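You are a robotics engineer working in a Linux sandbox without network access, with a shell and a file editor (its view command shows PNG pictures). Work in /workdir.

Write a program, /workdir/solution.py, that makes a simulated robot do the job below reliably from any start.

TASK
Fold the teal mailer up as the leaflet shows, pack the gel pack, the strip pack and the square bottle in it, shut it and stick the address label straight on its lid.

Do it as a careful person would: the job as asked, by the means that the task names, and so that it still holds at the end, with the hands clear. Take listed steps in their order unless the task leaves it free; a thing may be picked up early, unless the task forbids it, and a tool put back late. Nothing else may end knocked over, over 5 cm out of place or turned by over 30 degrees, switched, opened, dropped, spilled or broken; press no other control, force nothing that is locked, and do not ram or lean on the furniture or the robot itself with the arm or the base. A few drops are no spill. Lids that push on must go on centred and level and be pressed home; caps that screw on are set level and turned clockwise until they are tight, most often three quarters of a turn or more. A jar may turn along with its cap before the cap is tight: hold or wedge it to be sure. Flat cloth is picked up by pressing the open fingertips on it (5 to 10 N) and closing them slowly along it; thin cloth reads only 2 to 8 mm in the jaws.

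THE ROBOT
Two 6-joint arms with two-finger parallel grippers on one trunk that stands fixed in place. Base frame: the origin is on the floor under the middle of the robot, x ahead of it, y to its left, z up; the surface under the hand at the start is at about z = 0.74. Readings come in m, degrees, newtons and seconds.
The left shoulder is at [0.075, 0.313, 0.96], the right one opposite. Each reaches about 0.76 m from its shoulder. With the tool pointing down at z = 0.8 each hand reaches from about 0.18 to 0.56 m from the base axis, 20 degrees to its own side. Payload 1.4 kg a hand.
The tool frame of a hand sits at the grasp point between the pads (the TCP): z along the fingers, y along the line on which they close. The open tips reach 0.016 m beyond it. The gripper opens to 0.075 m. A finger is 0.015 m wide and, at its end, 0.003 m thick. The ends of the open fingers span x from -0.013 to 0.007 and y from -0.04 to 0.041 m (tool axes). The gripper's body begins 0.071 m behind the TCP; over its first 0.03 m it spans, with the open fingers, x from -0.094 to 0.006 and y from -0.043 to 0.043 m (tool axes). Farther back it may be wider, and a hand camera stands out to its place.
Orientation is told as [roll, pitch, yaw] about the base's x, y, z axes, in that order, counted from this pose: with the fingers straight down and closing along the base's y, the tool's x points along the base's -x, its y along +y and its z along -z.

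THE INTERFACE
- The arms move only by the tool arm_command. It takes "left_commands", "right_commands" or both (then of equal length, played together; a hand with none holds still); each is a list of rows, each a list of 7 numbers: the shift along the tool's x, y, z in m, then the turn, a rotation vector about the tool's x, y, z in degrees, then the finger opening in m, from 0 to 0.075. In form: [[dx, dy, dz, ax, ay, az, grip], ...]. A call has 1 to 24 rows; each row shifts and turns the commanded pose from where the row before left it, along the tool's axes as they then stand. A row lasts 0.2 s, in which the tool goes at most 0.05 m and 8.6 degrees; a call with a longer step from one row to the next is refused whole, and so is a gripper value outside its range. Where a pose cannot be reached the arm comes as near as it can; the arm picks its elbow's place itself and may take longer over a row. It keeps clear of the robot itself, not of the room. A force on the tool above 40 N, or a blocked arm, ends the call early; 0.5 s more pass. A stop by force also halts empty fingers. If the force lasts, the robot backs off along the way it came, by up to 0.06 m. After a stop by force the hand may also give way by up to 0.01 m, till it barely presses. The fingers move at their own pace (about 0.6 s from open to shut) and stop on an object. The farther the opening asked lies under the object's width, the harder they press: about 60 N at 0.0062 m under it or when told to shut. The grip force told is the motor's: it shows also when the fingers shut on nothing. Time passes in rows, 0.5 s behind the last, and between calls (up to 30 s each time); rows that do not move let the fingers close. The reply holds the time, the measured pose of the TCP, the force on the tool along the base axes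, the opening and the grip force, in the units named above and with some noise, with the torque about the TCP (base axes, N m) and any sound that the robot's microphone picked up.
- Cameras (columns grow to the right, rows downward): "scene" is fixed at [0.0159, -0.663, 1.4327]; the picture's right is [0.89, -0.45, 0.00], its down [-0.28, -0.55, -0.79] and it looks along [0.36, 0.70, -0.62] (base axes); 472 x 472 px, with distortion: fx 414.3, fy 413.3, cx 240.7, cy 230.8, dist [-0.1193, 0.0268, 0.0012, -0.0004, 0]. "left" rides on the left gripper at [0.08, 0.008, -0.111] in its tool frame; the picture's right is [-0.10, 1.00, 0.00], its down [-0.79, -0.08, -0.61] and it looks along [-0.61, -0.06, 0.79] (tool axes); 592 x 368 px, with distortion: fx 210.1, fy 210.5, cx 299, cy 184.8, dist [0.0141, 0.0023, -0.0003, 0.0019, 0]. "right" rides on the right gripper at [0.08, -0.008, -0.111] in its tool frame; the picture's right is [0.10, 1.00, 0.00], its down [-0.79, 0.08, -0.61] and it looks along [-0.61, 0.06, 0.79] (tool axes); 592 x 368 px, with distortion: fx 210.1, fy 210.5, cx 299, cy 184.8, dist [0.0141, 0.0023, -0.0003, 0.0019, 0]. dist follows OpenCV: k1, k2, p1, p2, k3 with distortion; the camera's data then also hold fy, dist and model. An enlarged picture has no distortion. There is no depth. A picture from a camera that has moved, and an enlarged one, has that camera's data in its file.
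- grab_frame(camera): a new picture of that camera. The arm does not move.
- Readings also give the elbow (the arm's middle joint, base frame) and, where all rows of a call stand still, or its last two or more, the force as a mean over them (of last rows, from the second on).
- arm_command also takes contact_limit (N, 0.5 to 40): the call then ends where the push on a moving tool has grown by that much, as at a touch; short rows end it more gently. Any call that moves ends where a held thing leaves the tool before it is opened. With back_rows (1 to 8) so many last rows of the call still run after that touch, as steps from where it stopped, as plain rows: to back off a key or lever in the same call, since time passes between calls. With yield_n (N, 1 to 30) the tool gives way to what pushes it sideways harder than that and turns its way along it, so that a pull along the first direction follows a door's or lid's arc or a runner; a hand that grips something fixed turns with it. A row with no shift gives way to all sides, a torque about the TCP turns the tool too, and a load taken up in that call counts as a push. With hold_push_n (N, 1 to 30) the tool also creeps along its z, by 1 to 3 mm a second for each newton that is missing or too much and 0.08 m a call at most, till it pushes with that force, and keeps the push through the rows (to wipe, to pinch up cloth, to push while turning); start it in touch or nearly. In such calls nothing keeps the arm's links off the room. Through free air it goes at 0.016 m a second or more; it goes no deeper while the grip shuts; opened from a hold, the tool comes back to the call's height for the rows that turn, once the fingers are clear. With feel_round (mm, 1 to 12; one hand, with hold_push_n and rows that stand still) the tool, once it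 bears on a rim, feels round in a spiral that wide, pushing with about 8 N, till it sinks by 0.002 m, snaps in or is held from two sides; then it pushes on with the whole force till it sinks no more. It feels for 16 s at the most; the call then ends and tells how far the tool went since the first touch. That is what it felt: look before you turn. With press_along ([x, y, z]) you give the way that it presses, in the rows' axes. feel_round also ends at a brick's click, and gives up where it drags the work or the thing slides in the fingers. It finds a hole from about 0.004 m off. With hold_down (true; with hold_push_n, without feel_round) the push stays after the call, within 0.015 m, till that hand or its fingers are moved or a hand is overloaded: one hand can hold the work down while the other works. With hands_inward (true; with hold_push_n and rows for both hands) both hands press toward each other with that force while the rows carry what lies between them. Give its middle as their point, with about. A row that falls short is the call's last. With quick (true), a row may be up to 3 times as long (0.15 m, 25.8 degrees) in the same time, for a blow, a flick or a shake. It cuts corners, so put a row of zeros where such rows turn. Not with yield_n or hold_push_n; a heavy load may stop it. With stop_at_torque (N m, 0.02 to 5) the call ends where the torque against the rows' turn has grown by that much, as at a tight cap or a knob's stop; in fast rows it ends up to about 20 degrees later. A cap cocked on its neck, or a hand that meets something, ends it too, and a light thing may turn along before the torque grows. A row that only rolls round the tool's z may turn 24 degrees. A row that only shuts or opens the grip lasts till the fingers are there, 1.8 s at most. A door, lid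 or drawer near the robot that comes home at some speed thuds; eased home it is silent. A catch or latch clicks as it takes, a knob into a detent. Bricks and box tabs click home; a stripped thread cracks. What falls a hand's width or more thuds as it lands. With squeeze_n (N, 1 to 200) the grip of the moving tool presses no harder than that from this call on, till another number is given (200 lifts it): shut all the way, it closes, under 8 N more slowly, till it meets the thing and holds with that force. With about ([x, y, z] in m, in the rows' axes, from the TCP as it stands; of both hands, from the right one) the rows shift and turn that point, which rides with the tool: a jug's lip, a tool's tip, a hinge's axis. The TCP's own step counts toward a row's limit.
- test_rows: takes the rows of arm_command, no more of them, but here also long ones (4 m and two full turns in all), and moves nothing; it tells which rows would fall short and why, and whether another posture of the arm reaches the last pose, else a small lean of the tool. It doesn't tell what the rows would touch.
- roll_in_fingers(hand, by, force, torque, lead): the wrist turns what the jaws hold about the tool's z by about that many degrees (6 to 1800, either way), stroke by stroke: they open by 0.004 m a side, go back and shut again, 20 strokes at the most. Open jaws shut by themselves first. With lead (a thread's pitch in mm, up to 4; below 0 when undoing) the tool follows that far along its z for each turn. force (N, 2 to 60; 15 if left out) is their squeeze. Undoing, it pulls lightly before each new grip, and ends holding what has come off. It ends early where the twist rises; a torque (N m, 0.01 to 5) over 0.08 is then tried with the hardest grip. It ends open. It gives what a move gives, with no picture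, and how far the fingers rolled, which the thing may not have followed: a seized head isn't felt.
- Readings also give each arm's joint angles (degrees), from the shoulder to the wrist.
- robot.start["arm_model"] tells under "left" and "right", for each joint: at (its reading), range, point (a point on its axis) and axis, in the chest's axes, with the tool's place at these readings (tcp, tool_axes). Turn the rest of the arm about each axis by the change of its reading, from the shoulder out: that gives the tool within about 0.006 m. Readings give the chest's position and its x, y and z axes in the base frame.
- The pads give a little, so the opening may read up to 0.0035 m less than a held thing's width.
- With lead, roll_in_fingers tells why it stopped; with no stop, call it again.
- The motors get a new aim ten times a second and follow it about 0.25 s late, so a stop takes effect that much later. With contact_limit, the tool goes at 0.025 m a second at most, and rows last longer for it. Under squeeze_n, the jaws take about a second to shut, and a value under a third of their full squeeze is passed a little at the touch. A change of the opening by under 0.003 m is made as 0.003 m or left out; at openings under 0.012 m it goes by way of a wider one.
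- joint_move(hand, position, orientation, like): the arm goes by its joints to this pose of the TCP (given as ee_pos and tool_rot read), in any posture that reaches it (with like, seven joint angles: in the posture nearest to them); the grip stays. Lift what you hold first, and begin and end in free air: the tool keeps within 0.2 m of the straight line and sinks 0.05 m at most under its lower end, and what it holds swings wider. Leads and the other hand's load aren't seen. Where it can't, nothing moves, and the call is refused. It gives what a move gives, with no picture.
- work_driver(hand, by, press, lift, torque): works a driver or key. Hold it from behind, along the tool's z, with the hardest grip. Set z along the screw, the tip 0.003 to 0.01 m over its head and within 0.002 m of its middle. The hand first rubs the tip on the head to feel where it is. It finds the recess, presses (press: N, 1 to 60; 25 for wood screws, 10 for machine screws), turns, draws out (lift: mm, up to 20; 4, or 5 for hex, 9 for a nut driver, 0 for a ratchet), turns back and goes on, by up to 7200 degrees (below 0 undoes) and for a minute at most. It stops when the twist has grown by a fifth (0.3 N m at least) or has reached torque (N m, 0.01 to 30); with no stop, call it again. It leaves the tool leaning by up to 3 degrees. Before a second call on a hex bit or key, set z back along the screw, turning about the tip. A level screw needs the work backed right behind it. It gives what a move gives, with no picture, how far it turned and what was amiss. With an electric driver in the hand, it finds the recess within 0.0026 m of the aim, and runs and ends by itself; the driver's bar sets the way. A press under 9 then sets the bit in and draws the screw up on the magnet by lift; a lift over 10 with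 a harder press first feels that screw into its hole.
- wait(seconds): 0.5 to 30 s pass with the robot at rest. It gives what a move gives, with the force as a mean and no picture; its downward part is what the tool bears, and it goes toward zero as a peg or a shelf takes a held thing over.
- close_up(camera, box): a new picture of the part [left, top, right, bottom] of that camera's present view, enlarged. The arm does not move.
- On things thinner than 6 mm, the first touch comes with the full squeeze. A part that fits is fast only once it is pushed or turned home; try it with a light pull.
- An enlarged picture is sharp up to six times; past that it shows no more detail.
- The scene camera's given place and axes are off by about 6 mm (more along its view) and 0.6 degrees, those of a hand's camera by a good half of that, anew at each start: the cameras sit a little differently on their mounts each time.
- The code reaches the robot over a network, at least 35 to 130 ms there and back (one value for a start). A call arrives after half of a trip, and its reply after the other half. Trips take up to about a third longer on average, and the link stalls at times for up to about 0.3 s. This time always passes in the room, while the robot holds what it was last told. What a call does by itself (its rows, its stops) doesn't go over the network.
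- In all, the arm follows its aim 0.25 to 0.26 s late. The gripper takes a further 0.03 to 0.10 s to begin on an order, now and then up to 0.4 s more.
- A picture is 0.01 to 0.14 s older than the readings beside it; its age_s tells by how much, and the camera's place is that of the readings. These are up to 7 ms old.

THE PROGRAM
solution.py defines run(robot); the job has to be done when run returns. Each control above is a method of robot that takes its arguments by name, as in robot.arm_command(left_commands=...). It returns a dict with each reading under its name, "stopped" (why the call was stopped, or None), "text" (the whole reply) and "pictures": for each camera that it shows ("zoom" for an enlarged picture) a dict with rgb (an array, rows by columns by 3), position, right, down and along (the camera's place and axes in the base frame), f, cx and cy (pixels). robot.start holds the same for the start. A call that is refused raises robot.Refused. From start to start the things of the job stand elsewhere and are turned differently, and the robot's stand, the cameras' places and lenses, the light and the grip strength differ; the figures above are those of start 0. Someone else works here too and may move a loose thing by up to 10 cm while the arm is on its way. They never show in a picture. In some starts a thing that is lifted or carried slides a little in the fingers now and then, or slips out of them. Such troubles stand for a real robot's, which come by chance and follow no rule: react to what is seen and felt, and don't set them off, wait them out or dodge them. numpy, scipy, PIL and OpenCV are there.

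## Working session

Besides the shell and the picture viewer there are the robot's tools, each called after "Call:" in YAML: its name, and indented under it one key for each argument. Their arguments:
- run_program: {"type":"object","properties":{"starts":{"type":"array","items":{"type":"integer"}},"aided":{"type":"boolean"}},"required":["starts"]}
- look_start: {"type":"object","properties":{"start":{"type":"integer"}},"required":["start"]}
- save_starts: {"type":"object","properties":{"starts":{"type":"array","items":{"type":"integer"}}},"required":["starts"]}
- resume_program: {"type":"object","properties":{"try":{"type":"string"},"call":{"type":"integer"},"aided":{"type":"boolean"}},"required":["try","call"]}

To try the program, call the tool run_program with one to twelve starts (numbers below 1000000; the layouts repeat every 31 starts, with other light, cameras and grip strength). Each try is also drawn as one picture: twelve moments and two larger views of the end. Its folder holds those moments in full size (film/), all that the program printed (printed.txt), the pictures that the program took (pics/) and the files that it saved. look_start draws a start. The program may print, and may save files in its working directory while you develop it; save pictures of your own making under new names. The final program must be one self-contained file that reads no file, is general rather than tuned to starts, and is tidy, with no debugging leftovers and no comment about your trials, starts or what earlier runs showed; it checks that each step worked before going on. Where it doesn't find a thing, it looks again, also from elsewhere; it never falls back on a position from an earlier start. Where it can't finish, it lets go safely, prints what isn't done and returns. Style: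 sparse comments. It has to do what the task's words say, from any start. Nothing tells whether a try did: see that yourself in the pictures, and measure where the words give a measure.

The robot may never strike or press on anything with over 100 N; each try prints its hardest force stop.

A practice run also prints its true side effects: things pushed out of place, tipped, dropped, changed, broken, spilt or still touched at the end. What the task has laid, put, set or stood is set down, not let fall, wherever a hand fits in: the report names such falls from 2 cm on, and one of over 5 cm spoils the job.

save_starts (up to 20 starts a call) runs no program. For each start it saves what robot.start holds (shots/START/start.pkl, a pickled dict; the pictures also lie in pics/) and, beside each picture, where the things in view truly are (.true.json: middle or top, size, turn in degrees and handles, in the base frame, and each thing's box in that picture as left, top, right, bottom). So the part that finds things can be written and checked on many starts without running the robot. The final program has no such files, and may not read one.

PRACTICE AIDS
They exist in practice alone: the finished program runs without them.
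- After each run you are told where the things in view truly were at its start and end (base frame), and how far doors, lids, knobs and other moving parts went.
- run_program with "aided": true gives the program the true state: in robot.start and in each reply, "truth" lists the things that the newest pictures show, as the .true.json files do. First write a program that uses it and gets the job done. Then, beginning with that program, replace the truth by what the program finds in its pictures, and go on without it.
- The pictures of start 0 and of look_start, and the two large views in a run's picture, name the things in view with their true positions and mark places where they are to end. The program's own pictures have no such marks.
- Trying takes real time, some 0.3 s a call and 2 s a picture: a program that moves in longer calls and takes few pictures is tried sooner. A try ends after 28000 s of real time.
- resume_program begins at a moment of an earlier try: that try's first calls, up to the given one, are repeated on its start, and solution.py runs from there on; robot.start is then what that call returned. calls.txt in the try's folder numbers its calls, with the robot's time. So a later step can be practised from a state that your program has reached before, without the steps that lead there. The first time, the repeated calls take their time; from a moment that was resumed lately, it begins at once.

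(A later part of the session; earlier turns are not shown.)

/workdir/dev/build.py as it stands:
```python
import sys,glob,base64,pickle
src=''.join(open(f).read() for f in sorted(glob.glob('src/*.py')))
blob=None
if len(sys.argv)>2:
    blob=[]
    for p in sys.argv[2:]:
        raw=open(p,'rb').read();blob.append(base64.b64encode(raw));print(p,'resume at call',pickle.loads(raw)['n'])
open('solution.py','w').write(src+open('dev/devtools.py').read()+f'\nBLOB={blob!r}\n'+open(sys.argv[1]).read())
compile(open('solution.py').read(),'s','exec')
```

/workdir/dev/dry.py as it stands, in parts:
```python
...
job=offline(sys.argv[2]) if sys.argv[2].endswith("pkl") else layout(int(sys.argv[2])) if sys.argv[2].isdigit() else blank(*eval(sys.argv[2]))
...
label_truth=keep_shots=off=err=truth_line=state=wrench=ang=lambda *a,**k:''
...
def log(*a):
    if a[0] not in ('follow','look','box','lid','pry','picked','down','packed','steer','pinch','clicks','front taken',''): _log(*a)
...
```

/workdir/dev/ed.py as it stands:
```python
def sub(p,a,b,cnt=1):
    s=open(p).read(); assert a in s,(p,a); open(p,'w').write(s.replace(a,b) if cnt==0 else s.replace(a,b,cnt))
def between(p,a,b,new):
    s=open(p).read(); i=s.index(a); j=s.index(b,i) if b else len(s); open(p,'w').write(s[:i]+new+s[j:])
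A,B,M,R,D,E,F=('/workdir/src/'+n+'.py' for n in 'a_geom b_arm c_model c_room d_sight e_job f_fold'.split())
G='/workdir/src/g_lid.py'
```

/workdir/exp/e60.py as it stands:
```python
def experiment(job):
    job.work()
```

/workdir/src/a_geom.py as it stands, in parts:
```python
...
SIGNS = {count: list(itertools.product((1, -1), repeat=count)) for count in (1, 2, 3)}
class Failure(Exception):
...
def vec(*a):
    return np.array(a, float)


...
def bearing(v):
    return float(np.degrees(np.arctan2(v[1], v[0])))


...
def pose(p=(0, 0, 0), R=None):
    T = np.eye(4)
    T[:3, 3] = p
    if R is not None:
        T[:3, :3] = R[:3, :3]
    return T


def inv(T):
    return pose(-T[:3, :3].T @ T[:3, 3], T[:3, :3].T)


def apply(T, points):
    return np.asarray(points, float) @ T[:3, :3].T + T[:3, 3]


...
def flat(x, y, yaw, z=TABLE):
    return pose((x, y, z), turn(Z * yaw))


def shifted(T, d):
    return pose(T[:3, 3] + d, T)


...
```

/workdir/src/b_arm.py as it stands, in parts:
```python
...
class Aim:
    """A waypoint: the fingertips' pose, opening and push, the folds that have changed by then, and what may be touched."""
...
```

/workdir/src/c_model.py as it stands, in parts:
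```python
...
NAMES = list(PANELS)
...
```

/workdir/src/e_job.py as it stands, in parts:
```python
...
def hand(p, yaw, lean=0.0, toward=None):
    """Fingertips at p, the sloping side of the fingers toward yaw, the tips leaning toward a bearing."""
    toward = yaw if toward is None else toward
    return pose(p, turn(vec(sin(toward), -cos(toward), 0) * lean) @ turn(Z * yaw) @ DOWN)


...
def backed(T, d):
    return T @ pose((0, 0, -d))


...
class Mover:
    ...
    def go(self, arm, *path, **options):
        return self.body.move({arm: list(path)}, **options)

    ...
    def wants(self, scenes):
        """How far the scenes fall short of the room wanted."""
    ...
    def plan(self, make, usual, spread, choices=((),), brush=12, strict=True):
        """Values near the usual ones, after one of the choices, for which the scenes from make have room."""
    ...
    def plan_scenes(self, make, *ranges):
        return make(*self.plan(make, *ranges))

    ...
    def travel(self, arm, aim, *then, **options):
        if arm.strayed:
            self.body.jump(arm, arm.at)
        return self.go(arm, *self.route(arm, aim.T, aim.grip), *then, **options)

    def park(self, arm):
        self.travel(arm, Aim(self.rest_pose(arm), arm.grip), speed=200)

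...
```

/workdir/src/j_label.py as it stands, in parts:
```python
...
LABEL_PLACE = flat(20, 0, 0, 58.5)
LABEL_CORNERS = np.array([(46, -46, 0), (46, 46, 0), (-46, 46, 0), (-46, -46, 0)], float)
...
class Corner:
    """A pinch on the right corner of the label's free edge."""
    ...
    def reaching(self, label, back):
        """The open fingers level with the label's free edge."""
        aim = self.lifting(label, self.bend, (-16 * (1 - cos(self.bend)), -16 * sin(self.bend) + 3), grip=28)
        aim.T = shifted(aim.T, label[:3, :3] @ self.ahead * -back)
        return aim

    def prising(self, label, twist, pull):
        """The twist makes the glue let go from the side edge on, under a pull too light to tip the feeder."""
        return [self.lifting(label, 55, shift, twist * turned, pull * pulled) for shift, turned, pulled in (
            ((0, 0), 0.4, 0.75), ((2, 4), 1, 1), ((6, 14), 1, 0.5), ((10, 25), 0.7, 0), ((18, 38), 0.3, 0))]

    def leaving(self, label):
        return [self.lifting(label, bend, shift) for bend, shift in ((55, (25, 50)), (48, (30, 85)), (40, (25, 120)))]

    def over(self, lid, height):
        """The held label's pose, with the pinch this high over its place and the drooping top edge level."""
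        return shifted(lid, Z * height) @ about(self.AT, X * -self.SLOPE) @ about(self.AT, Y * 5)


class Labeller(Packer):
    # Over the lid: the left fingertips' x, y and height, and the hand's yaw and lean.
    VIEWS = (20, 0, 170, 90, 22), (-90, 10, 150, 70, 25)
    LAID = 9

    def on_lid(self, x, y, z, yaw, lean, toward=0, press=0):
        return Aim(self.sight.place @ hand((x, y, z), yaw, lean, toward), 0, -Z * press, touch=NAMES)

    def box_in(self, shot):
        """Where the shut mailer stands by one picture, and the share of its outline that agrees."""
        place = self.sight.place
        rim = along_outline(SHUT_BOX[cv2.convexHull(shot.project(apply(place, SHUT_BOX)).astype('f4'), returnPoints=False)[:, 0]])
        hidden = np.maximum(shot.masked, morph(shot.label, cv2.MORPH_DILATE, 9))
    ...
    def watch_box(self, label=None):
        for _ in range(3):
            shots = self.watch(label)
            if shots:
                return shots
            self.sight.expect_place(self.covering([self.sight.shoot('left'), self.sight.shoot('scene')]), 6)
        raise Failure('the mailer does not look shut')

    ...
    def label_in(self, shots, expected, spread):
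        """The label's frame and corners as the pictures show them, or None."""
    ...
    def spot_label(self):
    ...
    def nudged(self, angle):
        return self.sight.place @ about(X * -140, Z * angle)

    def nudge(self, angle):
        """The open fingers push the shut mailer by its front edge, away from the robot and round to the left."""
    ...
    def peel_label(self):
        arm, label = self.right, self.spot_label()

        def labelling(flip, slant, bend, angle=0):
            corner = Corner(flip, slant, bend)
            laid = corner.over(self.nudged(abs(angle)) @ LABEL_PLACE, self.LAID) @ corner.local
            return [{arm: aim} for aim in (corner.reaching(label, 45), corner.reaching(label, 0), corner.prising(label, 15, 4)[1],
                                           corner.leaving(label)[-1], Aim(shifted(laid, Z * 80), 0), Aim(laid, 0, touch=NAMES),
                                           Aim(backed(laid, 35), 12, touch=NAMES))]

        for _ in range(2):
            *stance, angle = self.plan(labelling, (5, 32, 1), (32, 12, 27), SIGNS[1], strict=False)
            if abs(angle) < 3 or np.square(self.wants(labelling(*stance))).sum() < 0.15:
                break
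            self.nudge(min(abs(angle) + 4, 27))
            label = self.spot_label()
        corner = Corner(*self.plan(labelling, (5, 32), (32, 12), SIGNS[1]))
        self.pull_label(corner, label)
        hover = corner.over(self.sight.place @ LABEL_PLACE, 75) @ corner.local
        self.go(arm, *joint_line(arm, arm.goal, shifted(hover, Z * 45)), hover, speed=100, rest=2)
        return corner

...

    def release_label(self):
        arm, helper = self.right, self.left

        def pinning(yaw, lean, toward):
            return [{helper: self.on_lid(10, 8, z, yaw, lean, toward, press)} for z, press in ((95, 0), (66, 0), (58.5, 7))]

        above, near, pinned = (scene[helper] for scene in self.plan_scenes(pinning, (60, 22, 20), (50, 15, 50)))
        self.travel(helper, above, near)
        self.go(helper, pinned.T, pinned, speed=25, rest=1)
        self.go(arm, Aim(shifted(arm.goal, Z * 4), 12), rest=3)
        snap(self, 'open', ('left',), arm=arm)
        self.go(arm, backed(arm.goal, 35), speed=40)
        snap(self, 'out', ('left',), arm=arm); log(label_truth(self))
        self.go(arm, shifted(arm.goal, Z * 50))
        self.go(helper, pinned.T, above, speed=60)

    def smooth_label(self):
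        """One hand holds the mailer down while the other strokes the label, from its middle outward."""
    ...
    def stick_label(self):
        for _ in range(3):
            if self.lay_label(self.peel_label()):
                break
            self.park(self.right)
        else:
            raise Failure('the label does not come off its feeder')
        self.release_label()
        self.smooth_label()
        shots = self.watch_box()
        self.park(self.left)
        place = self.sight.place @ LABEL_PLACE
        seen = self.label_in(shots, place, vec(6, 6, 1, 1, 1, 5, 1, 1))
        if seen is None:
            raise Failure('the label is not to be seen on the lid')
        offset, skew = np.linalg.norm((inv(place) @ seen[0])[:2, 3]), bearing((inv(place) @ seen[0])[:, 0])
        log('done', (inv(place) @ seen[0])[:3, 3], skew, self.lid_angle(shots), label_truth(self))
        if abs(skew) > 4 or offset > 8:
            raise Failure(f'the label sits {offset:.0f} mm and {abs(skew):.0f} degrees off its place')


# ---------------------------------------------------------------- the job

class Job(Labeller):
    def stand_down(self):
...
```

```bash
cd /workdir && grep -h "plan pinning" runs/120_*/log.txt | cut -c1-120; python3 - <<'E'
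exec(open('/workdir/dev/ed.py').read())
J='/workdir/src/j_label.py'
sub(J, '''    def release_label(self):
''', '''    def label_miss(self, give):
        """How the label's top edge lies from where it belongs, or None; the label may stand off the lid by some give."""
        shots = self.watch_box()
        place = self.sight.place @ LABEL_PLACE
        seen = self.label_in(shots, place, vec(7, 7, give, give, give, 5, 1, 1))
        if seen:
            right, left = apply(inv(place), seen[1][1:3])
            log('miss', (right + left) / 2 - Y * 46, bearing(right - left), label_truth(self))
            return flat(*(right + left)[:2] / 2, bearing(right - left), 0) @ pose(Y * -46)

    def straighten_label(self):
        """Slides the pinched label, which lies but loosely on the lid, till it is in its place."""
        arm, start, last = self.right, self.right.goal, np.inf
        for _ in range(3):
            miss = self.label_miss(3)
            size = np.inf if miss is None else np.linalg.norm(apply(miss, LABEL_CORNERS) - LABEL_CORNERS, axis=1).max()
            if size > 0.85 * last:
                self.go(arm, start, speed=15, spin=5, rest=2)
            if size < 5 or size >= 0.85 * last:
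                return
            place, start, last = self.sight.place @ LABEL_PLACE, arm.goal, size
            self.go(arm, place @ inv(place @ miss) @ start, speed=15, spin=5, rest=2)

    def release_label(self):
''')
between(J, "        self.release_label()\n        self.smooth_label()", "\n\n# ---------------------------------------------------------------- the job", '''        self.straighten_label()
        self.release_label()
        self.smooth_label()
        miss = self.label_miss(1)
        self.park(self.left)
        if miss is None:
            raise Failure('the label is not to be seen on the lid')
        offset, skew = np.linalg.norm(miss[:2, 3]), bearing(miss[:, 0])
        log('done', miss[:2, 3], skew, label_truth(self))
        if abs(skew) > 4 or offset > 8:
            raise Failure(f'the label sits {offset:.0f} mm and {abs(skew):.0f} degrees off its place')
''')
between(J, "        def labelling(flip, slant, bend, angle=0):", "        for _ in range(2):\n            *stance, angle", '''        def labelling(flip, slant, bend, angle=0):
            corner, place = Corner(flip, slant, bend), self.nudged(abs(angle))
            laid = corner.over(place @ LABEL_PLACE, self.LAID) @ corner.local
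            aims = (corner.reaching(label, 45), corner.reaching(label, 0), corner.prising(label, 15, 4)[1],
                    corner.leaving(label)[-1], Aim(shifted(laid, Z * 80), 0), Aim(backed(laid, 35), 12, touch=NAMES))
            pinned = Aim(place @ hand((*self.PINNED, 58.5), *self.PINNING), 0, touch=NAMES)
            return [{arm: aim} for aim in aims] + [{arm: Aim(laid, 0, touch=NAMES), self.left: pinned}]

''')
sub(J, "    LAID = 9\n", "    LAID, PINNED, PINNING = 9, (10, 8), (60, 22, 20)\n")
sub(J, "self.on_lid(10, 8, z, yaw, lean, toward, press)} for z, press in ((95, 0), (66, 0), (58.5, 7))]", "self.on_lid(*self.PINNED, z, *stance, press)} for z, press in ((95, 0), (66, 0), (58.5, 7))]")
sub(J, "def pinning(yaw, lean, toward):", "def pinning(*stance):")
sub(J, "self.plan_scenes(pinning, (60, 22, 20), (50, 15, 50))", "self.plan_scenes(pinning, self.PINNING, (50, 15, 50))")
E
grep -n "def flat" -A3 src/a_geom.py; cat dev/dry.py dev/dryall.sh
```

```text
[131] plan pinning [  0.  57.  -2.  18.  22. 104.] [ 23.  12. 139.   5.   4.  50.] 0.99 0r.casing:feR=5 1r.casing:feR=5
[587] plan pinning [51. 19.  1.] [ 36.  95. 143.  50.  50.  20.] 0.0 
[132] plan pinning [ 0. 42.  0.  2. 22. 89.] [ 26.  13. 131.   6.   6.  50.] 0.73 0r.casing:front=6 1r.casing:front=6
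[139] plan pinning [ 0. 59. -4.  4. 20. 89.] [ 27.  12. 140.   8.   5.  50.] 0.39 
[132] plan pinning [ 0. 59. -3. 12. 20. 89.] [ 26.  12. 125.   8.   5.  50.] 0.4 
[131] plan pinning [ 0. 34.  1.  0. 24. 89.] [ 30.  11. 136.   4.   5.  50.] 0.95 0r.casing:front=5 1r.casing:flap=4
[131] plan pinning [ 0. 59. -2. 12. 22. 90.] [ 28.  15. 135.   7.   4.  50.] 0.62 
[579] plan pinning [60. 22. 20.] [ 51.  94. 127.  50.  50.  26.] 0.0 
[177] plan pinning [ 0. 33. -1. -0. 23. 76.] [ 24.  11. 119.   5.   5.  45.] 0.83 0r.casing:front=5 1r.casing:front=5
[673] plan pinning [56. 22. 18.] [ 48.  94. 141.  50.  50.  20.] 0.0 
[133] plan pinning [ 0. 58. -3. 13. 21. 91.] [ 25.  14. 124.   7.   4.  50.] 0.6 
[610] plan pinning [47. 22. 10.] [ 47.  94. 143.  50.  50.  21.] 0.0 
[167] plan pinning [ 0. 58. -2. 14. 21. 90.] [ 27.  13. 129.   8.   4.  50.] 0.53 
[635] plan pinning [62. 22. 21.] [ 51.  94. 117.  50.  50.   9.] 0.4 2l.arms=9
[147] plan pinning [ 0. 58. -3.  4. 21. 89.] [ 24.  18. 138.   7.   5.  50.] 0.6 0l.casing:wL=7 1l.casing:wL=7
[604] plan pinning [47. 22. 12.] [ 47.  94. 138.  50.  50.  21.] 0.0 
[151] plan pinning [  0.  57.  -2.  17.  22. 102.] [ 24.  16. 127.   5.   5.  50.] 1.06 0r.casing:front=5 0l.casing:wL=7
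[596] plan pinning [60. 22. 20.] [ 48.  94. 123.  50.  50.  22.] 0.0 
[139] plan pinning [  0.  57.  -2.  17.  22. 102.] [ 20.  21. 125.   5.   5.  50.] 1.21 0r.casing:front=5 0l.casing:wL=6
[599] plan pinning [57. 22. 19.] [ 53.  94. 129.  50.  50.  20.] 0.0 
82:def flat(x, y, yaw, z=TABLE):
83-    return pose((x, y, z), turn(Z * yaw))
84-
85-
"""dry.py exp/eN.py state.pkl : runs an experiment with a perfect fake robot"""
import sys,time,traceback
exec(open('/workdir/dev/lib.py').read())
job=offline(sys.argv[2]) if sys.argv[2].endswith("pkl") else layout(int(sys.argv[2])) if sys.argv[2].isdigit() else blank(*eval(sys.argv[2]))
class Fake:
    start=job.robot.start; Refused=RuntimeError; t=0; truth={}; n=0; last=start
    def arm_command(self,**k): Fake.t+=.6+.2*len(k.get('left_commands') or k.get('right_commands')); return dict(stopped=None,text='')
    def wait(self,seconds): Fake.t+=seconds
    def joint_move(self,**k): return dict(stopped=None,text='')
    def grab_frame(self,camera): return self.start
    def close_up(self,camera,box): return dict(pictures=dict(zoom=self.start['pictures'][camera]))
SPY=job.robot=job.body.robot=job.sight.robot=Fake()
WIDTH=[4]
Packer.spot=lambda s,n:True
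Packer.holds=lambda s,n:True
Packer.slid_in_hand=lambda s,n,f:0
Labeller.box_in=lambda s,shot:(s.sight.place,1)
_la=[85]
Labeller.lid_angle=lambda s,shots:_la.pop(0) if _la else 95
Labeller.label_in=lambda s,shots,T,spread:(T,apply(T,drooping(LABEL_CORNERS,12*(spread[6]>2),0)))
_find=Mover.find
Mover.find=lambda s,n,shots,near=None:True
def _sort(s,shot): shot.kinds={'white':shot.card>2}; shot.masked=shot.card*0
Finder.sort_pixels=_sort
_pry=Folder.pry_front
def _p(s,*a):
    WIDTH[0]=70; _pry(s,*a); WIDTH[0]=4
Folder.pry_front=_p
def _note(self,r):
    self.clicks+=1
    for a in (self.left,self.right): a.read=a.wanted; a.width=a.grip if a.grip>8 else WIDTH[0]
    return r
Body.note=_note
Sight.fit=lambda self,*a,**k:1
Shot.overlap=lambda self,place,folds:-abs(folds["front"]-52)+(folds.get(("outer",1),0)+folds.get(("outer",-1),0))/1000
_move=Body.move
def _mv(self,paths,*aa,**k):
    if '-v' in sys.argv:
        n=max(map(len,paths.values()))
        sc=[{a:(lambda m:m if isinstance(m,Aim) else Aim(m))(p[min(i,len(p)-1)]) for a,p in paths.items()} for i in range(n)]
        for s in sc:
            for a,m in s.items():
                if m.grip is None: s[a]=Aim(m.T,a.grip,m.push,m.folds)
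        print('   move',sys._getframe(1).f_back.f_lineno,[a.name for a in paths],job.room(sc).min(0).round())
    return _move(self,paths,*aa,**k)
Body.move=_mv
exec('def why'+open('/workdir/dev/devtools.py').read().split('def why')[1].split('#END')[0])
exec('def nm'+open('/workdir/dev/devtools.py').read().split('def nm')[1].split('\n')[0])
START=0;tf=lambda n:0;Mover.survey=lambda s:None
snap=lambda *a,**k:None
label_truth=keep_shots=off=err=truth_line=state=wrench=ang=lambda *a,**k:''
def true_things(job,edge): job.edge=edge
tab=lambda *a:None;in_box=lambda:''
def save(job,tag):
    d={k:('Pinch',v.name,v.flip,v.along,v.radius,v.slant) if isinstance(v,Pinch) else v for k,v in vars(job).items() if k not in ('robot','body','left','right','sight','cards','finder')}
    pickle.dump(dict(n=0,job=d,left=vars(job.left),right=vars(job.right),x=job.sight.x,P=job.sight.P,mount=job.sight.mount),open(f'/tmp/dry_{tag}.pkl','wb'))
_log=log
def log(*a):
    if a[0] not in ('follow','look','box','lid','pry','picked','down','packed','steer','pinch','clicks','front taken',''): _log(*a)
exec(open(sys.argv[1]).read())
t0=time.time()
try: experiment(job)
finally: print('robot time',round(Fake.t),'cpu',round(time.time()-t0,1))
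#!/bin/bash
# usage: dryall.sh exp threshold [layouts]
cd /workdir; e=$1; th=$2; shift; shift
export OMP_NUM_THREADS=1 OPENBLAS_NUM_THREADS=1
echo ${@:-$(seq 0 30)} | tr ' ' '\n' | xargs -P2 -I{} sh -c "python3 dev/dry.py $e {} > /tmp/dry_{}.txt 2>&1"
for k in ${@:-$(seq 0 30)}; do python3 - $k $th <<'P'
import sys,re
k,th=sys.argv[1],float(sys.argv[2]); L=open(f'/tmp/dry_{k}.txt').read().split('\n'); out=[]
for l in L:
    m=re.match(r'plan (\w+) \[(.*?)\] \[.*?\] ([\d.]+) ?(.*)',l)
    if m and float(m[3])>th: m[1]=="moving" and float(m[3])>20 or out.append(f"{m[1]}[{' '.join(m[2].replace('.','').split())}] {m[3]} {m[4]}")
    elif l.startswith('route') and float(l.split()[2])>3*th: out.append(re.sub(' +',' ',l))
    elif re.match(r'\w*(Failure|Error|Stopped)',l): out.append('!! '+l)
print(k,'|'.join(out)[:600], '' if any('!!' in o for o in out) else L[-2][11:])
P
done
```

```bash
cd /workdir && sed -i 's/LAID, PINNED, PINNING = 9, (10, 8), (60, 22, 20)/LAID, PINNED, PINNING = 9, (10, 8), (50, 22, 10)/' src/j_label.py && cat > exp/e72.py <<'E'
def experiment(job):
    job.stick_label()
E
python3 dev/build.py exp/e72.py runs/120_start55/state_make_sure_shut.pkl; (dev/dryall.sh exp/e60.py 2 > /tmp/dryall.txt 2>&1 &) ; sleep 1
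```

```text
runs/120_start55/state_make_sure_shut.pkl resume at call 543
```

Call:
resume_program:
  try: "120_start55"
  call: 543
  aided: true

```text
start 55: the program ran to its end; ended at 981 s after 69 calls; force stops 0; side effects: none; picture: runs/134_start55/film.png
truly, at the start (base frame, m): teal mailer middle [0.427, 0.038, 0.741], turned -126.0 degrees; gel pack middle [0.556, 0.283, 0.748], turned 134.0 degrees; teal mailer inside top [0.43, 0.036, 0.743], turned -126.0 degrees; strip pack middle [0.37, 0.262, 0.748], turned -16.0 degrees; square bottle middle [0.329, 0.394, 0.755], turned 168.0 degrees; address label middle [0.37, -0.389, 0.815], turned -109.0 degrees; teal mailer right front ear middle [0.291, -0.011, 0.741], turned to -0.0 degrees (shut 90.0, open 0.0); teal mailer right wall top middle [0.334, -0.092, 0.741], turned to 0.0 degrees (shut 90.0, open 0.0); teal mailer right outer wall middle [0.353, -0.066, 0.741], turned to -0.0 degrees (shut 90.0, open 0.0); teal mailer right inner wall middle [0.315, -0.118, 0.741], turned to 0.0 degrees (shut 90.0, open 0.0); manifold lid middle [0.343, 0.724, 0.765], turned -90.0 degrees; teal mailer front wall middle [0.36, 0.086, 0.741], turned to 0.0 degrees (shut 90.0, open 0.0); teal mailer right back ear middle [0.424, -0.106, 0.741], turned to 0.0 degrees (shut 90.0, open 0.0); teal mailer back wall middle [0.494, -0.01, 0.741], turned to -0.0 degrees (shut 90.0, open 0.0); stopcock holder middle [0.45, 0.74, 0.748], turned -90.0 degrees; teal mailer right lid wing middle [0.498, -0.146, 0.741], turned to 0.0 degrees (shut 90.0, open 0.0)
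truly, at the end (base frame, m): teal mailer middle [0.424, 0.004, 0.741], turned -70.0 degrees; address label middle [0.432, -0.014, 0.799], turned -70.0 degrees; label feeder middle [0.405, -0.401, 0.777], turned -109.0 degrees; teal mailer left wall top middle [0.391, 0.093, 0.799], turned to 92.6 degrees (shut 90.0, open 0.0); teal mailer left outer wall middle [0.39, 0.096, 0.771], turned to 89.5 degrees (shut 90.0, open 0.0); teal mailer left front ear middle [0.362, 0.083, 0.769], turned to 89.5 degrees (shut 90.0, open 0.0); teal mailer right front ear middle [0.428, -0.096, 0.769], turned to 89.5 degrees (shut 90.0, open 0.0); teal mailer left inner wall middle [0.392, 0.09, 0.771], turned to 86.7 degrees (shut 90.0, open 0.0); teal mailer right wall top middle [0.457, -0.085, 0.799], turned to 90.5 degrees (shut 90.0, open 0.0); teal mailer left lid wing middle [0.396, 0.081, 0.777], turned to 103.2 degrees (shut 90.0, open 0.0); teal mailer right outer wall middle [0.458, -0.088, 0.771], turned to 89.5 degrees (shut 90.0, open 0.0); teal mailer right inner wall middle [0.456, -0.082, 0.771], turned to 88.8 degrees (shut 90.0, open 0.0); teal mailer front wall middle [0.373, -0.015, 0.77], turned to 89.3 degrees (shut 90.0, open 0.0); teal mailer tuck flap middle [0.376, -0.014, 0.769], turned to 88.2 degrees (shut 90.0, open 0.0); teal mailer lid middle [0.424, 0.004, 0.797], turned to 91.4 degrees (shut 90.0, open 0.0); teal mailer back wall middle [0.474, 0.023, 0.771], turned to 91.1 degrees (shut 90.0, open 0.0)
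truly, parts that move: teal mailer right front ear turns from 90 (shut) to 0 (open) degrees: -0 at the start, -0 to 89.5 on the way, 89.5 at the end; teal mailer right wall top turns from 90 (shut) to 0 (open) degrees: 0 at the start, 0 to 90.5 on the way, 90.5 at the end; teal mailer right outer wall turns from 90 (shut) to 0 (open) degrees: -0 at the start, -0 to 89.5 on the way, 89.5 at the end; teal mailer right inner wall turns from 90 (shut) to 0 (open) degrees: 0 at the start, 0 to 88.8 on the way, 88.8 at the end; teal mailer front wall turns from 90 (shut) to 0 (open) degrees: 0 at the start, 0 to 89.6 on the way, 89.3 at the end; teal mailer right back ear turns from 90 (shut) to 0 (open) degrees: 0 at the start, 0 to 0 on the way, 0 at the end; teal mailer back wall turns from 90 (shut) to 0 (open) degrees: -0 at the start, -0 to 91.3 on the way, 91.1 at the end; teal mailer right lid wing turns from 90 (shut) to 0 (open) degrees: 0 at the start, 0 to 103.2 on the way, 103.2 at the end
```

```bash
cd /workdir; d=$(ls -d runs/* | sort | tail -1); grep -vE "plan viewing|\] box|\] (wiped|open|out|reached|peeled|prised) " $d/log.txt | sed -E 's/ +/ /g; s/t0 .*\| r/| r/; s/lid \[.*box/box/' | cut -c1-210 | tail -42; cat src/h_pack.py
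```

```text
[3] find address label 0.99 at [ 359.4 -398.9 75. ] off [-10.6 -9.9] -1.4
[3] plan labelling [ 1. 36. 44. -17.] [ 9. 19. -4. 12. 50. 50.] 1.55 0r.trunk=-4
[10] nudged 21.39 err [10.7 3.5 0. ] -1.0 tL=93(-3) wL=103(-13) oL=90(+0) iL=87(+3) feL=90(+0) lid=92(-2) back=91(-1) flap=88(+2) front=90(+1) tR=90(-1) iR=89(+1) oR=90(+1) feR=90(+0) wR=103(-13)
[13] find address label 0.99 at [ 359.9 -398.7 75. ] off [-10.1 -9.7] -1.4
[13] plan labelling [ 1. 37. 44. -0.] [16. 19. -3. 19. 50. 50.] 1.45 0r.trunk=-3 1r.trunk=12
[13] plan labelling [ 1. 37. 44.] [15. 19. -3. 19. 50. 50.] 1.45 0r.trunk=-3 1r.trunk=12
[26] label 0 0.94 [ 4.4 5.9 5.3 -8. -1.3 5.6 15.4 2.8]
[26] hover [ 51.6 -33.6 80.9 41.5 37.7 23.2 -50.3 27.7 26. -40.1 -42.4 85.4] [-0. -1.8 -2.7] [ 28.6 -36.9 -5.7] TRUE label [0.431, -0.015, 0.853] -62.0 t41 [0.821, 0.885] box [0.425, 0.006, 0.741] -69.0
[31] label 0 0.92 [ 3.9 6.5 5.7 -8.7 -1.5 5. 14.8 2.5]
[31] hover [ 49.3 -21.3 67.6 45.2 49.8 9.1 -47.1 44.9 8.6 -42.9 -24.9 69.1] [0. 0.3 0.5] [ 28.9 -37.5 -5.5] TRUE label [0.445, -0.01, 0.839] -64.0 t41 [0.807, 0.87] box [0.425, 0.006, 0.741] -69.0
[31] SAVED hover
[33] touch [0.425, 0.006, 0.741] -69.0 | r at [ 55. -18.3 108.2] goal [ 53.3 -18.7 108.8] F [-0. -0.3 0.3] w 0.0
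[33] TRUE label [0.445, -0.011, 0.83] -64.0 t38 [0.801, 0.859] box [0.425, 0.006, 0.741] -69.0
[35] laid [0.426, 0.006, 0.741] -69.0 | r at [ 48.2 -37. 68.9] goal [ 48.2 -36.5 67.5] F [-1.1 1. -0.7] w 0.0
[35] TRUE label [0.434, -0.011, 0.806] -69.0 t2 [0.797, 0.816] box [0.426, 0.006, 0.741] -69.0
[39] label 0 0.88 [-1.1 1. -0.3 2.3 -0.6 -0.3 0.1 0.2]
[39] miss [-0.7 1.1 2.4] -0.28 TRUE label [0.434, -0.011, 0.806] -69.0 t2 [0.797, 0.816] box [0.426, 0.006, 0.741] -69.0
[39] plan pinning [50. 22. 10.] [ 45. 94. 148. 50. 50. 48.] 0.0 
[45] TRUE label [0.432, -0.014, 0.8] -70.0 t4 [0.797, 0.803] box [0.424, 0.004, 0.741] -70.0
[47] plan stroking [83. 18. 75. 31. 3.] [ 10. 87. 104. 50. 50. 20.] 0.0 
[55] TRUE label [0.433, -0.014, 0.799] -70.0 t3 [0.797, 0.801] box [0.424, 0.004, 0.741] -70.0
[61] TRUE label [0.432, -0.014, 0.799] -70.0 t3 [0.797, 0.801] box [0.424, 0.004, 0.741] -70.0
[68] label 0 1.0 [-1.4 0.4 -0.2 2.1 -0.5 -0.5 -0.1 -0.1]
[68] miss [-0.7 0.7 2.5] -0.51 TRUE label [0.432, -0.014, 0.799] -70.0 t3 [0.797, 0.801] box [0.424, 0.004, 0.741] -70.0
[69] done [-1.1 0.7] -0.51 TRUE label [0.432, -0.014, 0.799] -70.0 t3 [0.797, 0.801] box [0.424, 0.004, 0.741] -70.0
[69] real 258.96 cpu 10.98


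# ---------------------------------------------------------------- the things to pack

# Where each lies in the mailer, how the hand leans as it sets it down, and how far before that place it comes down.
SLOTS = {GEL: (flat(-21, -5, 0, 3), -4, 0), STRIPS: (flat(-24, -5, 0, 20), -4, 0), BOTTLE: (flat(50, 12, 90, 3), 43, 10)}
CLEAR_FROM = 335


def grasp(name, place, flip, lean):
    """The fingertips across a thing that lies at this place."""
    height = SIZES[name][2]
    tip = max(6, height - 13)
    return place @ hand((cos(flip) * (height - tip) / 2 * np.tan(np.radians(lean)), 0, tip), flip, lean)


class Packer(Closer):
    carried = None

    def pick_aims(self, name, place, *stance):
        T, wide = grasp(name, place, *stance), min(75, SIZES[name][1] + 30)
        return [Aim(in_reach(self.left, backed(T, 75)), wide), Aim(T, wide, touch=(name,)),
                Aim(shifted(T, Z * 38), SIZES[name][1], touch=(name,))]

    def holds(self, name):
        return -3.5 < self.left.width - SIZES[name][1] < 3

    def glance(self, arm):
        shot = self.sight.shoot(arm.name)
        self.finder.sort_pixels(shot)
        return shot

    def seek(self, arm, name):
        self.park(arm)
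        shots = self.overview([arm])
        for shot in shots:
            self.finder.sort_pixels(shot)
        keep_shots(self, 'lost', shots)
        if not self.find(name, shots):
            raise Failure(f'the {name} is not to be seen')

    def spot(self, name):
        """Looks again from where the left hand is; tells whether the thing still lies where it was."""
        arm, old = self.left, self.places[name]
        if not self.find(name, [self.glance(arm)], old):
            self.seek(arm, name)
            return False
        change = inv(old) @ self.places[name]
        if abs(bearing(change[:, 0])) > 90:
            self.note_thing(name, self.places[name] @ flat(0, 0, 180, 0))
        return np.linalg.norm(change[:2, 3]) < 20 and abs(wrap(bearing(change[:, 0]), 180)) < 15

    def pick(self, name, flip, lean):
        arm = self.left
        views = [backed(grasp(name, self.places[name], flip, less), 75) for less in np.linspace(min(lean, 5), lean, 8)]
        view = next((T for T in views if arm.room(T) > 6), in_reach(arm, views[-1]))
        self.travel(arm, Aim(view, min(75, SIZES[name][1] + 30)), rest=1)
        if not self.spot(name):
            return False
        above, there, lifted = self.pick_aims(name, self.places[name], flip, lean)
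        if min(arm.room(there.T), arm.room(lifted.T)) < 3:
            return False
        self.go(arm, above, Aim(backed(there.T, 35), there.grip))
        self.go(arm, there, speed=90, rest=1)
        self.go(arm, Aim(there.T, 0), rest=8, squeeze_n=10)
        if arm.width > SIZES[name][1] + 1:
            self.go(arm, Aim(there.T, 0), rest=5)
        log('picked', name, arm.width, state(self, arm))
        self.in_hand = inv(arm.at) @ self.places[name]
        if self.holds(name):
            self.go(arm, Aim(lifted.T, 0), speed=80)
        if not self.holds(name):
            self.go(arm, Aim(arm.goal, there.grip), above, squeeze_n=200)
            return False
        del self.things[name]
        self.carried = name, flip, lean
        return True

    def lower(self, name, T, *way):
        """Lowers the held thing till it rests; tells whether it has got down to its place."""
        arm = self.left
        self.go(arm, *(way or [shifted(T, Z * 10)]), speed=70, rest=1)
        if not self.holds(name):
            return False
        self.go(arm, Aim(T, 0, -Z * 1.5), speed=25, rest=1)
        log('down', name, state(self, arm))
        return arm.at[2, 3] < T[2, 3] + 9

    def release(self, name, place, T, play):
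        arm = self.left
        self.go(arm, Aim(T, SIZES[name][1] + play), rest=3, squeeze_n=200)
        self.carried = None
        self.go(arm, backed(T, 30), in_reach(arm, backed(T, 85)), speed=90)
        self.note_thing(name, place)

    def put_back(self, name, *stance):
        """Returns the thing to where it was taken; False if it has left the fingers."""
        arm, (above, there, lifted) = self.left, self.pick_aims(name, self.places[name], *stance)
        if not self.holds(name):
            self.carried = None
            self.go(arm, Aim(arm.goal, above.grip), squeeze_n=200)
            return False
        self.travel(arm, Aim(lifted.T, 0))
        rests = self.lower(name, there.T)
        self.release(name, self.places[name], there.T, 25)
        return rests

    def handy(self, name, place):
        """Whether a thing that lies here can be taken as it must be held for packing."""
        def free(aim):
            return self.left.room(aim.T) > 5 and Posture(1, aim.T, aim.grip).trunk_gap() > 12

        return (np.hypot(*place[:2, 3] - (60, 300)) < 510
                and any(all(map(free, self.pick_aims(name, place, flip, SLOTS[name][1]))) for flip in (0, 180)))

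    def free_spots(self, name):
        """Places beside the work, the nearest first."""
        others = cKDTree(np.vstack([points for other, points in self.things.items() if other != name])[:, :2])
        spots, start = [], self.places[name]
        for x, y, yaw in block(np.arange(max(self.edge + 45, 290), 540, 15), np.arange(380, 560, 15), range(0, 360, 30)):
            spot = flat(x, y, yaw)
            corners = apply(spot, corners_of(name))
            if corners[:, 1].min() > CLEAR_FROM + 15 and corners[:, 0].min() > self.edge + 15 and np.hypot(x - 60, y - 300) < 490:
                gap = others.query(solid(spot, SIZES[name], 25)[:, :2])[0].min()
                cost = np.linalg.norm((spot - start)[:2, 3]) / 5 + abs(wrap(yaw - bearing(start[:, 0]))) / 4
                spots += [(cost + 10 * max(0, 45 - gap) - min(y, 505) / 4, x, y, yaw)] * int(gap > 14)
        spots = (flat(*spot[1:]) for spot in sorted(spots))
        return list(itertools.islice((spot for spot in spots if self.handy(name, spot)), 31))

    def pull_near(self, name):
        """Hooks the shut fingertips behind a thing that lies too far out to be grasped, and draws it nearer."""
        arm = self.left

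        def pulling(side, yaw, lean, beyond):
            place = self.places[name]
            out = unit((place[:3, 3] - (60, 300, 0)) * (1, 1, 0))
            across = place[:3, 1] * np.sign(place[:3, 1] @ out)
            T = hand(place[:3, 3] + across * (SIZES[name][1] / 2 + beyond) + Z * 7, bearing(out) + side * yaw, lean, bearing(out))
            drawn = shifted(T, -unit(across + out) * (beyond + 60))
            over = shifted(T, Z * (SIZES[name][2] + 8) - out * 10)
            return [{arm: aim} for aim in (Aim(in_reach(arm, backed(over, 50)), 0), Aim(over, 0), Aim(T, 0),
                                           Aim(drawn, 0, touch=(name,)), Aim(shifted(drawn, Z * 55 + out * 5), 0, touch=(name,)))]

        stance = self.plan(pulling, (40, 42, 32), (50, 20, 22), SIGNS[1])
        self.travel(arm, pulling(*stance)[0][arm], rest=1)
        if self.spot(name):
            self.go(arm, *[scene[arm] for scene in pulling(*stance)[1:]], speed=70, rest=1)
            self.go(arm, in_reach(arm, backed(arm.goal, 50)), rest=1)
            self.note_thing(name, shifted(self.places[name], unit((vec(60, 300, TABLE) - self.places[name][:3, 3])) * 55))
            self.spot(name)

    def set_aside(self, name, clear_from=CLEAR_FROM):
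        """Moves a thing that lies in the way of the folding, or too far out for packing, to a place beside the work."""
        arm = self.left
        for _ in range(9):
            if self.things[name][:, 1].min() > clear_from and self.handy(name, self.places[name]):
                return
            spots, start = self.free_spots(name), self.places[name]
            farther = shifted(start, 15 * unit(start[:3, 3] - (60, 300, TABLE)))
            log('spots', name, len(spots))
            if not spots:
                break

            def moving(k, flip, lean):
                return [{arm: aim} for place in (farther, start, spots[k]) for aim in self.pick_aims(name, place, flip, lean)]

            try:
                choices = itertools.product({min(k, len(spots) - 1) for k in (0, 3, 10, 30)}, (0, 180))
                k, *stance = self.plan(moving, (10,), (32,), sorted(choices), 4)
            except NoRoom:
                self.pull_near(name)
                continue
            if self.pick(name, *stance):
                _, there, lifted = self.pick_aims(name, spots[k], *stance)
                self.go(arm, *joint_line(arm, arm.goal, lifted.T), speed=120)
                if self.lower(name, there.T):
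                    self.release(name, spots[k], there.T, 25)
                    continue
                self.go(arm, lifted.T)
                if not self.put_back(name, *stance):
                    self.spot(name)
        raise Failure(f'the {name} cannot be moved aside')

    def make_room(self):
        for name in sorted(SLOTS, key=lambda name: np.hypot(*self.places[name][:2, 3] - (60, 400))):
            self.set_aside(name)
        self.park(self.left)

    def slot_aims(self, name, lean, slid=0, **changes):
        place, (slot, _, ahead) = changes.get('place', self.sight.place), SLOTS[name]
        T, width = grasp(name, place @ slot @ pose(-X * slid), 0, lean), SIZES[name][1]
        over, changes = shifted(T, Z * 70 - place[:3, 1] * ahead), {**changes, 'back': 89, 'lid': 0}
        return [Aim(over, width, folds=changes), Aim(T, width, folds=changes, touch=[*SLOTS, *NAMES])]

    def way_in(self, name, lean):
        """Round the left wing and in over the wall, with less lean, which keeps the camera off the trunk."""
        T, y = self.slot_aims(name, 0.7 * lean)[0].T, SLOTS[name][0][1, 3] - 22
        return [pose(apply(self.sight.place, (*point, T[2, 3] - TABLE + abs(lean) / 3)), T)
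                for point in ((-265, 50), (-190, y), (-35, y))]

    def slid_in_hand(self, name, flip):
        """How far the held thing lies off its place between the fingers, along its length."""
        expected = self.left.at @ self.in_hand
        shot = self.glance(self.left)
        keep_shots(self, 'over', [shot])
        seen = self.finder.refine(name, [shot], expected, (0, 4), 'not card or blue' if name == STRIPS else 'not card')
        log('in hand', (inv(expected) @ seen)[:3, 3], rotvec(inv(expected) @ seen))
        return (inv(expected) @ seen)[0, 3] * cos(flip)

    def lies_inside(self, name):
        """Whether a thing that has left the fingers shows inside the mailer."""
        inside = (abs(apply(inv(self.sight.place), GRID)[..., :2]) < (70, 35)).all(2)
        score, place = self.finder.search(name, [self.glance(self.left)], inside, {})
        if score > 0.45:
            self.note_thing(name, place)
        return score > 0.45

    def pack(self, name):
        arm, (slot, usual, _) = self.left, SLOTS[name]

        def packing(flip, lean):
            between = Aim(hand((380, 300, 900), 0), 0)
            aims = self.pick_aims(name, self.places[name], flip, lean) + [between] + self.slot_aims(name, lean)
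            return [{arm: aim} for aim in aims]

        for _ in range(5):
            self.set_aside(name, -np.inf)
            flip, lean = self.plan(packing, (usual,), (6,), ((0,), (180,)))
            if not self.pick(name, flip, lean):
                continue
            self.look(self.right, moved=6)
            over, way = self.slot_aims(name, lean)[0].T, self.way_in(name, lean)
            self.go(arm, *joint_line(arm, arm.goal, in_reach(arm, shifted(arm.goal, Z * 35))), speed=120)
            self.travel(arm, Aim(way[0], 0), *way[1:], over, speed=120, rest=1)
            self.look(self.right, moved=8)
            slid = self.slid_in_hand(name, flip) if self.holds(name) else np.inf
            done = abs(slid) < 20
            if done:
                over, T = (aim.T for aim in self.slot_aims(name, lean, slid - np.clip(slid, -2, 2)))
                done = self.lower(name, T, over, shifted(over, -Z * 62), shifted(T, Z * 4))
                if not done:
                    self.go(arm, over)
            if done:
                self.release(name, self.sight.place @ slot, T, 6.5)
                keep_shots(self, 'inside', [self.glance(arm)])
                log('packed', in_box())
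            done = done or not self.holds(name) and self.lies_inside(name)
            self.go(arm, *[shifted(T, Z * 15) for T in way[::-1]])
            if done:
                return
            if not self.put_back(name, flip, lean):
                self.spot(name)
        raise Failure(f'the {name} cannot be packed')

    def fill(self):
        def filling(*there):
            away = Aim(self.rest_pose(self.right), 0)
            scenes = [{self.left: self.slot_aims(name, lean, place=flat(*there))[1], self.right: away}
                      for name, (_, lean, _) in SLOTS.items()]
            return scenes + [{self.right: self.holding(flat(*there))}]

        self.set_tray(flat(*self.plan(filling, (max(self.edge + 50, 385), 10, -50), (30, 60, 15))))
        save(self, 'tray')
        for name in SLOTS:
            self.pack(name)
        self.park(self.left)
        for name in SLOTS:
            del self.things[name]
```

```bash
cd /workdir && pkill -f dryall.sh; pkill xargs; pkill -f dev/dry.py; python3 - <<'E'
exec(open('/workdir/dev/ed.py').read())
J='/workdir/src/j_label.py'
between(J, "        def labelling(flip, slant, bend, angle=0):", "        corner = Corner(*self.plan(labelling", '''        def labelling(flip, slant, bend, angle=0):
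            corner = Corner(flip, slant, bend)
            laid = corner.over(self.nudged(abs(angle)) @ LABEL_PLACE, self.LAID) @ corner.local
            return [{arm: aim} for aim in (corner.reaching(label, 45), corner.reaching(label, 0), corner.prising(label, 15, 4)[1],
                                           corner.leaving(label)[-1], Aim(shifted(laid, Z * 80), 0), Aim(laid, 0, touch=NAMES),
                                           Aim(backed(laid, 35), 12, touch=NAMES))]

        for bearable in (0, 0.3):
            *stance, angle = self.plan(labelling, (5, 32, 1), (32, 12, 27), SIGNS[1], strict=False)
            if abs(angle) < 3 or np.square(self.wants(labelling(*stance))).sum() < bearable:
                break
            self.nudge(min(abs(angle) + 4, 27))
            label = self.spot_label()
''')
sub(J, "    LAID, PINNED, PINNING = 9, (10, 8), (50, 22, 10)\n", "    LAID = 9\n")
between(J, "        def pinning(*stance):", "        self.travel(helper, above, near)", '''        def pinning(x, y, *stance):
            return [{helper: self.on_lid(x, y, z, *stance, press)} for z, press in ((95, 0), (66, 0), (58.5, 7))]

        above, near, pinned = (scene[helper] for scene in self.plan_scenes(pinning, (10, 8, 55, 22, 15), (14, 20, 50, 15, 50)))
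''')
E
dev/dryall.sh exp/e60.py 2 1 10 11 24 25 2 >/dev/null; for k in 1 10 11 24 25 2; do echo "== $k"; sed -n '/plan labelling/,$p' /tmp/dry_$k.txt | grep -E "plan (labelling|pinning|stroking)|route|Error|Failure|robot time" | sed -E 's/ +/ /g' | cut -c1-170; done
```

```text
== 1
plan labelling [-1. -8. 33. 1.] [ 6. 62. 26. 50. 50. 50.] 0.0 
plan labelling [-1. -8. 33.] [ 6. 62. 25. 50. 50. 50.] 0.0 
plan pinning [ 8. 10. 44. 16. -3.] [ 32. 97. 162. 50. 50. 16.] 0.04 
plan stroking [86. 18. 78. 31. 6.] [ 43. 87. 104. 50. 50. 19.] 0.0 
robot time 749 cpu 21.9
== 10
plan labelling [ -1. -10. 31. 1.] [ 6. 62. 26. 50. 50. 50.] 0.0 
plan labelling [ -1. -10. 31.] [ 6. 62. 25. 50. 50. 49.] 0.0 
plan pinning [ 6. 14. 50. 27. 6.] [ 49. 91. 144. 50. 50. 14.] 0.11 
plan stroking [86. 18. 78. 31. 6.] [ 43. 87. 104. 50. 50. 19.] 0.0 
robot time 798 cpu 18.2
== 11
plan labelling [ -1. -11. 36. 1.] [ 6. 61. 26. 50. 50. 41.] 0.0 
plan labelling [ -1. -10. 36.] [ 6. 61. 25. 50. 50. 41.] 0.0 
plan pinning [ 9. 12. 52. 23. -10.] [ 34. 93. 163. 50. 50. 17.] 0.03 
plan stroking [86. 18. 78. 31. 6.] [ 43. 87. 104. 50. 50. 19.] 0.0 
robot time 792 cpu 18.0
== 24
plan labelling [ -1. -20. 41. 5.] [ 6. 54. 31. 18. 50. 20.] 0.0 
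plan labelling [ -1. -21. 39. 1.] [ 6. 53. 37. 20. 50. 50.] 0.0 
plan labelling [ -1. -21. 39.] [ 6. 53. 36. 20. 50. 50.] 0.0 
plan pinning [ 9. 7. 33. 19. -10.] [ 32. 96. 179. 50. 50. 15.] 0.08 
plan stroking [86. 18. 78. 31. 6.] [ 32. 87. 111. 50. 50. 19.] 0.0 
robot time 839 cpu 24.8
== 25
plan labelling [ -1. -15. 32. 1.] [ 6. 58. 27. 30. 50. 31.] 0.0 
plan labelling [ -1. -15. 32.] [ 6. 58. 26. 31. 50. 29.] 0.0 
plan pinning [ 8. 9. 38. 24. -2.] [ 41. 93. 161. 50. 50. 17.] 0.02 
plan stroking [86. 18. 78. 31. 6.] [ 43. 87. 104. 50. 50. 19.] 0.0 
robot time 805 cpu 19.4
== 2
plan labelling [-1. 5. 32. 1.] [ 9. 60. 22. 50. 50. 50.] 0.0 
plan labelling [-1. 5. 32.] [ 9. 60. 20. 50. 50. 50.] 0.0 
plan pinning [ 9. 8. 50. 22. 12.] [ 46. 94. 137. 50. 50. 21.] 0.0 
plan stroking [86. 18. 78. 31. 6.] [ 43. 87. 104. 50. 50. 19.] 0.0 
robot time 805 cpu 18.6
```

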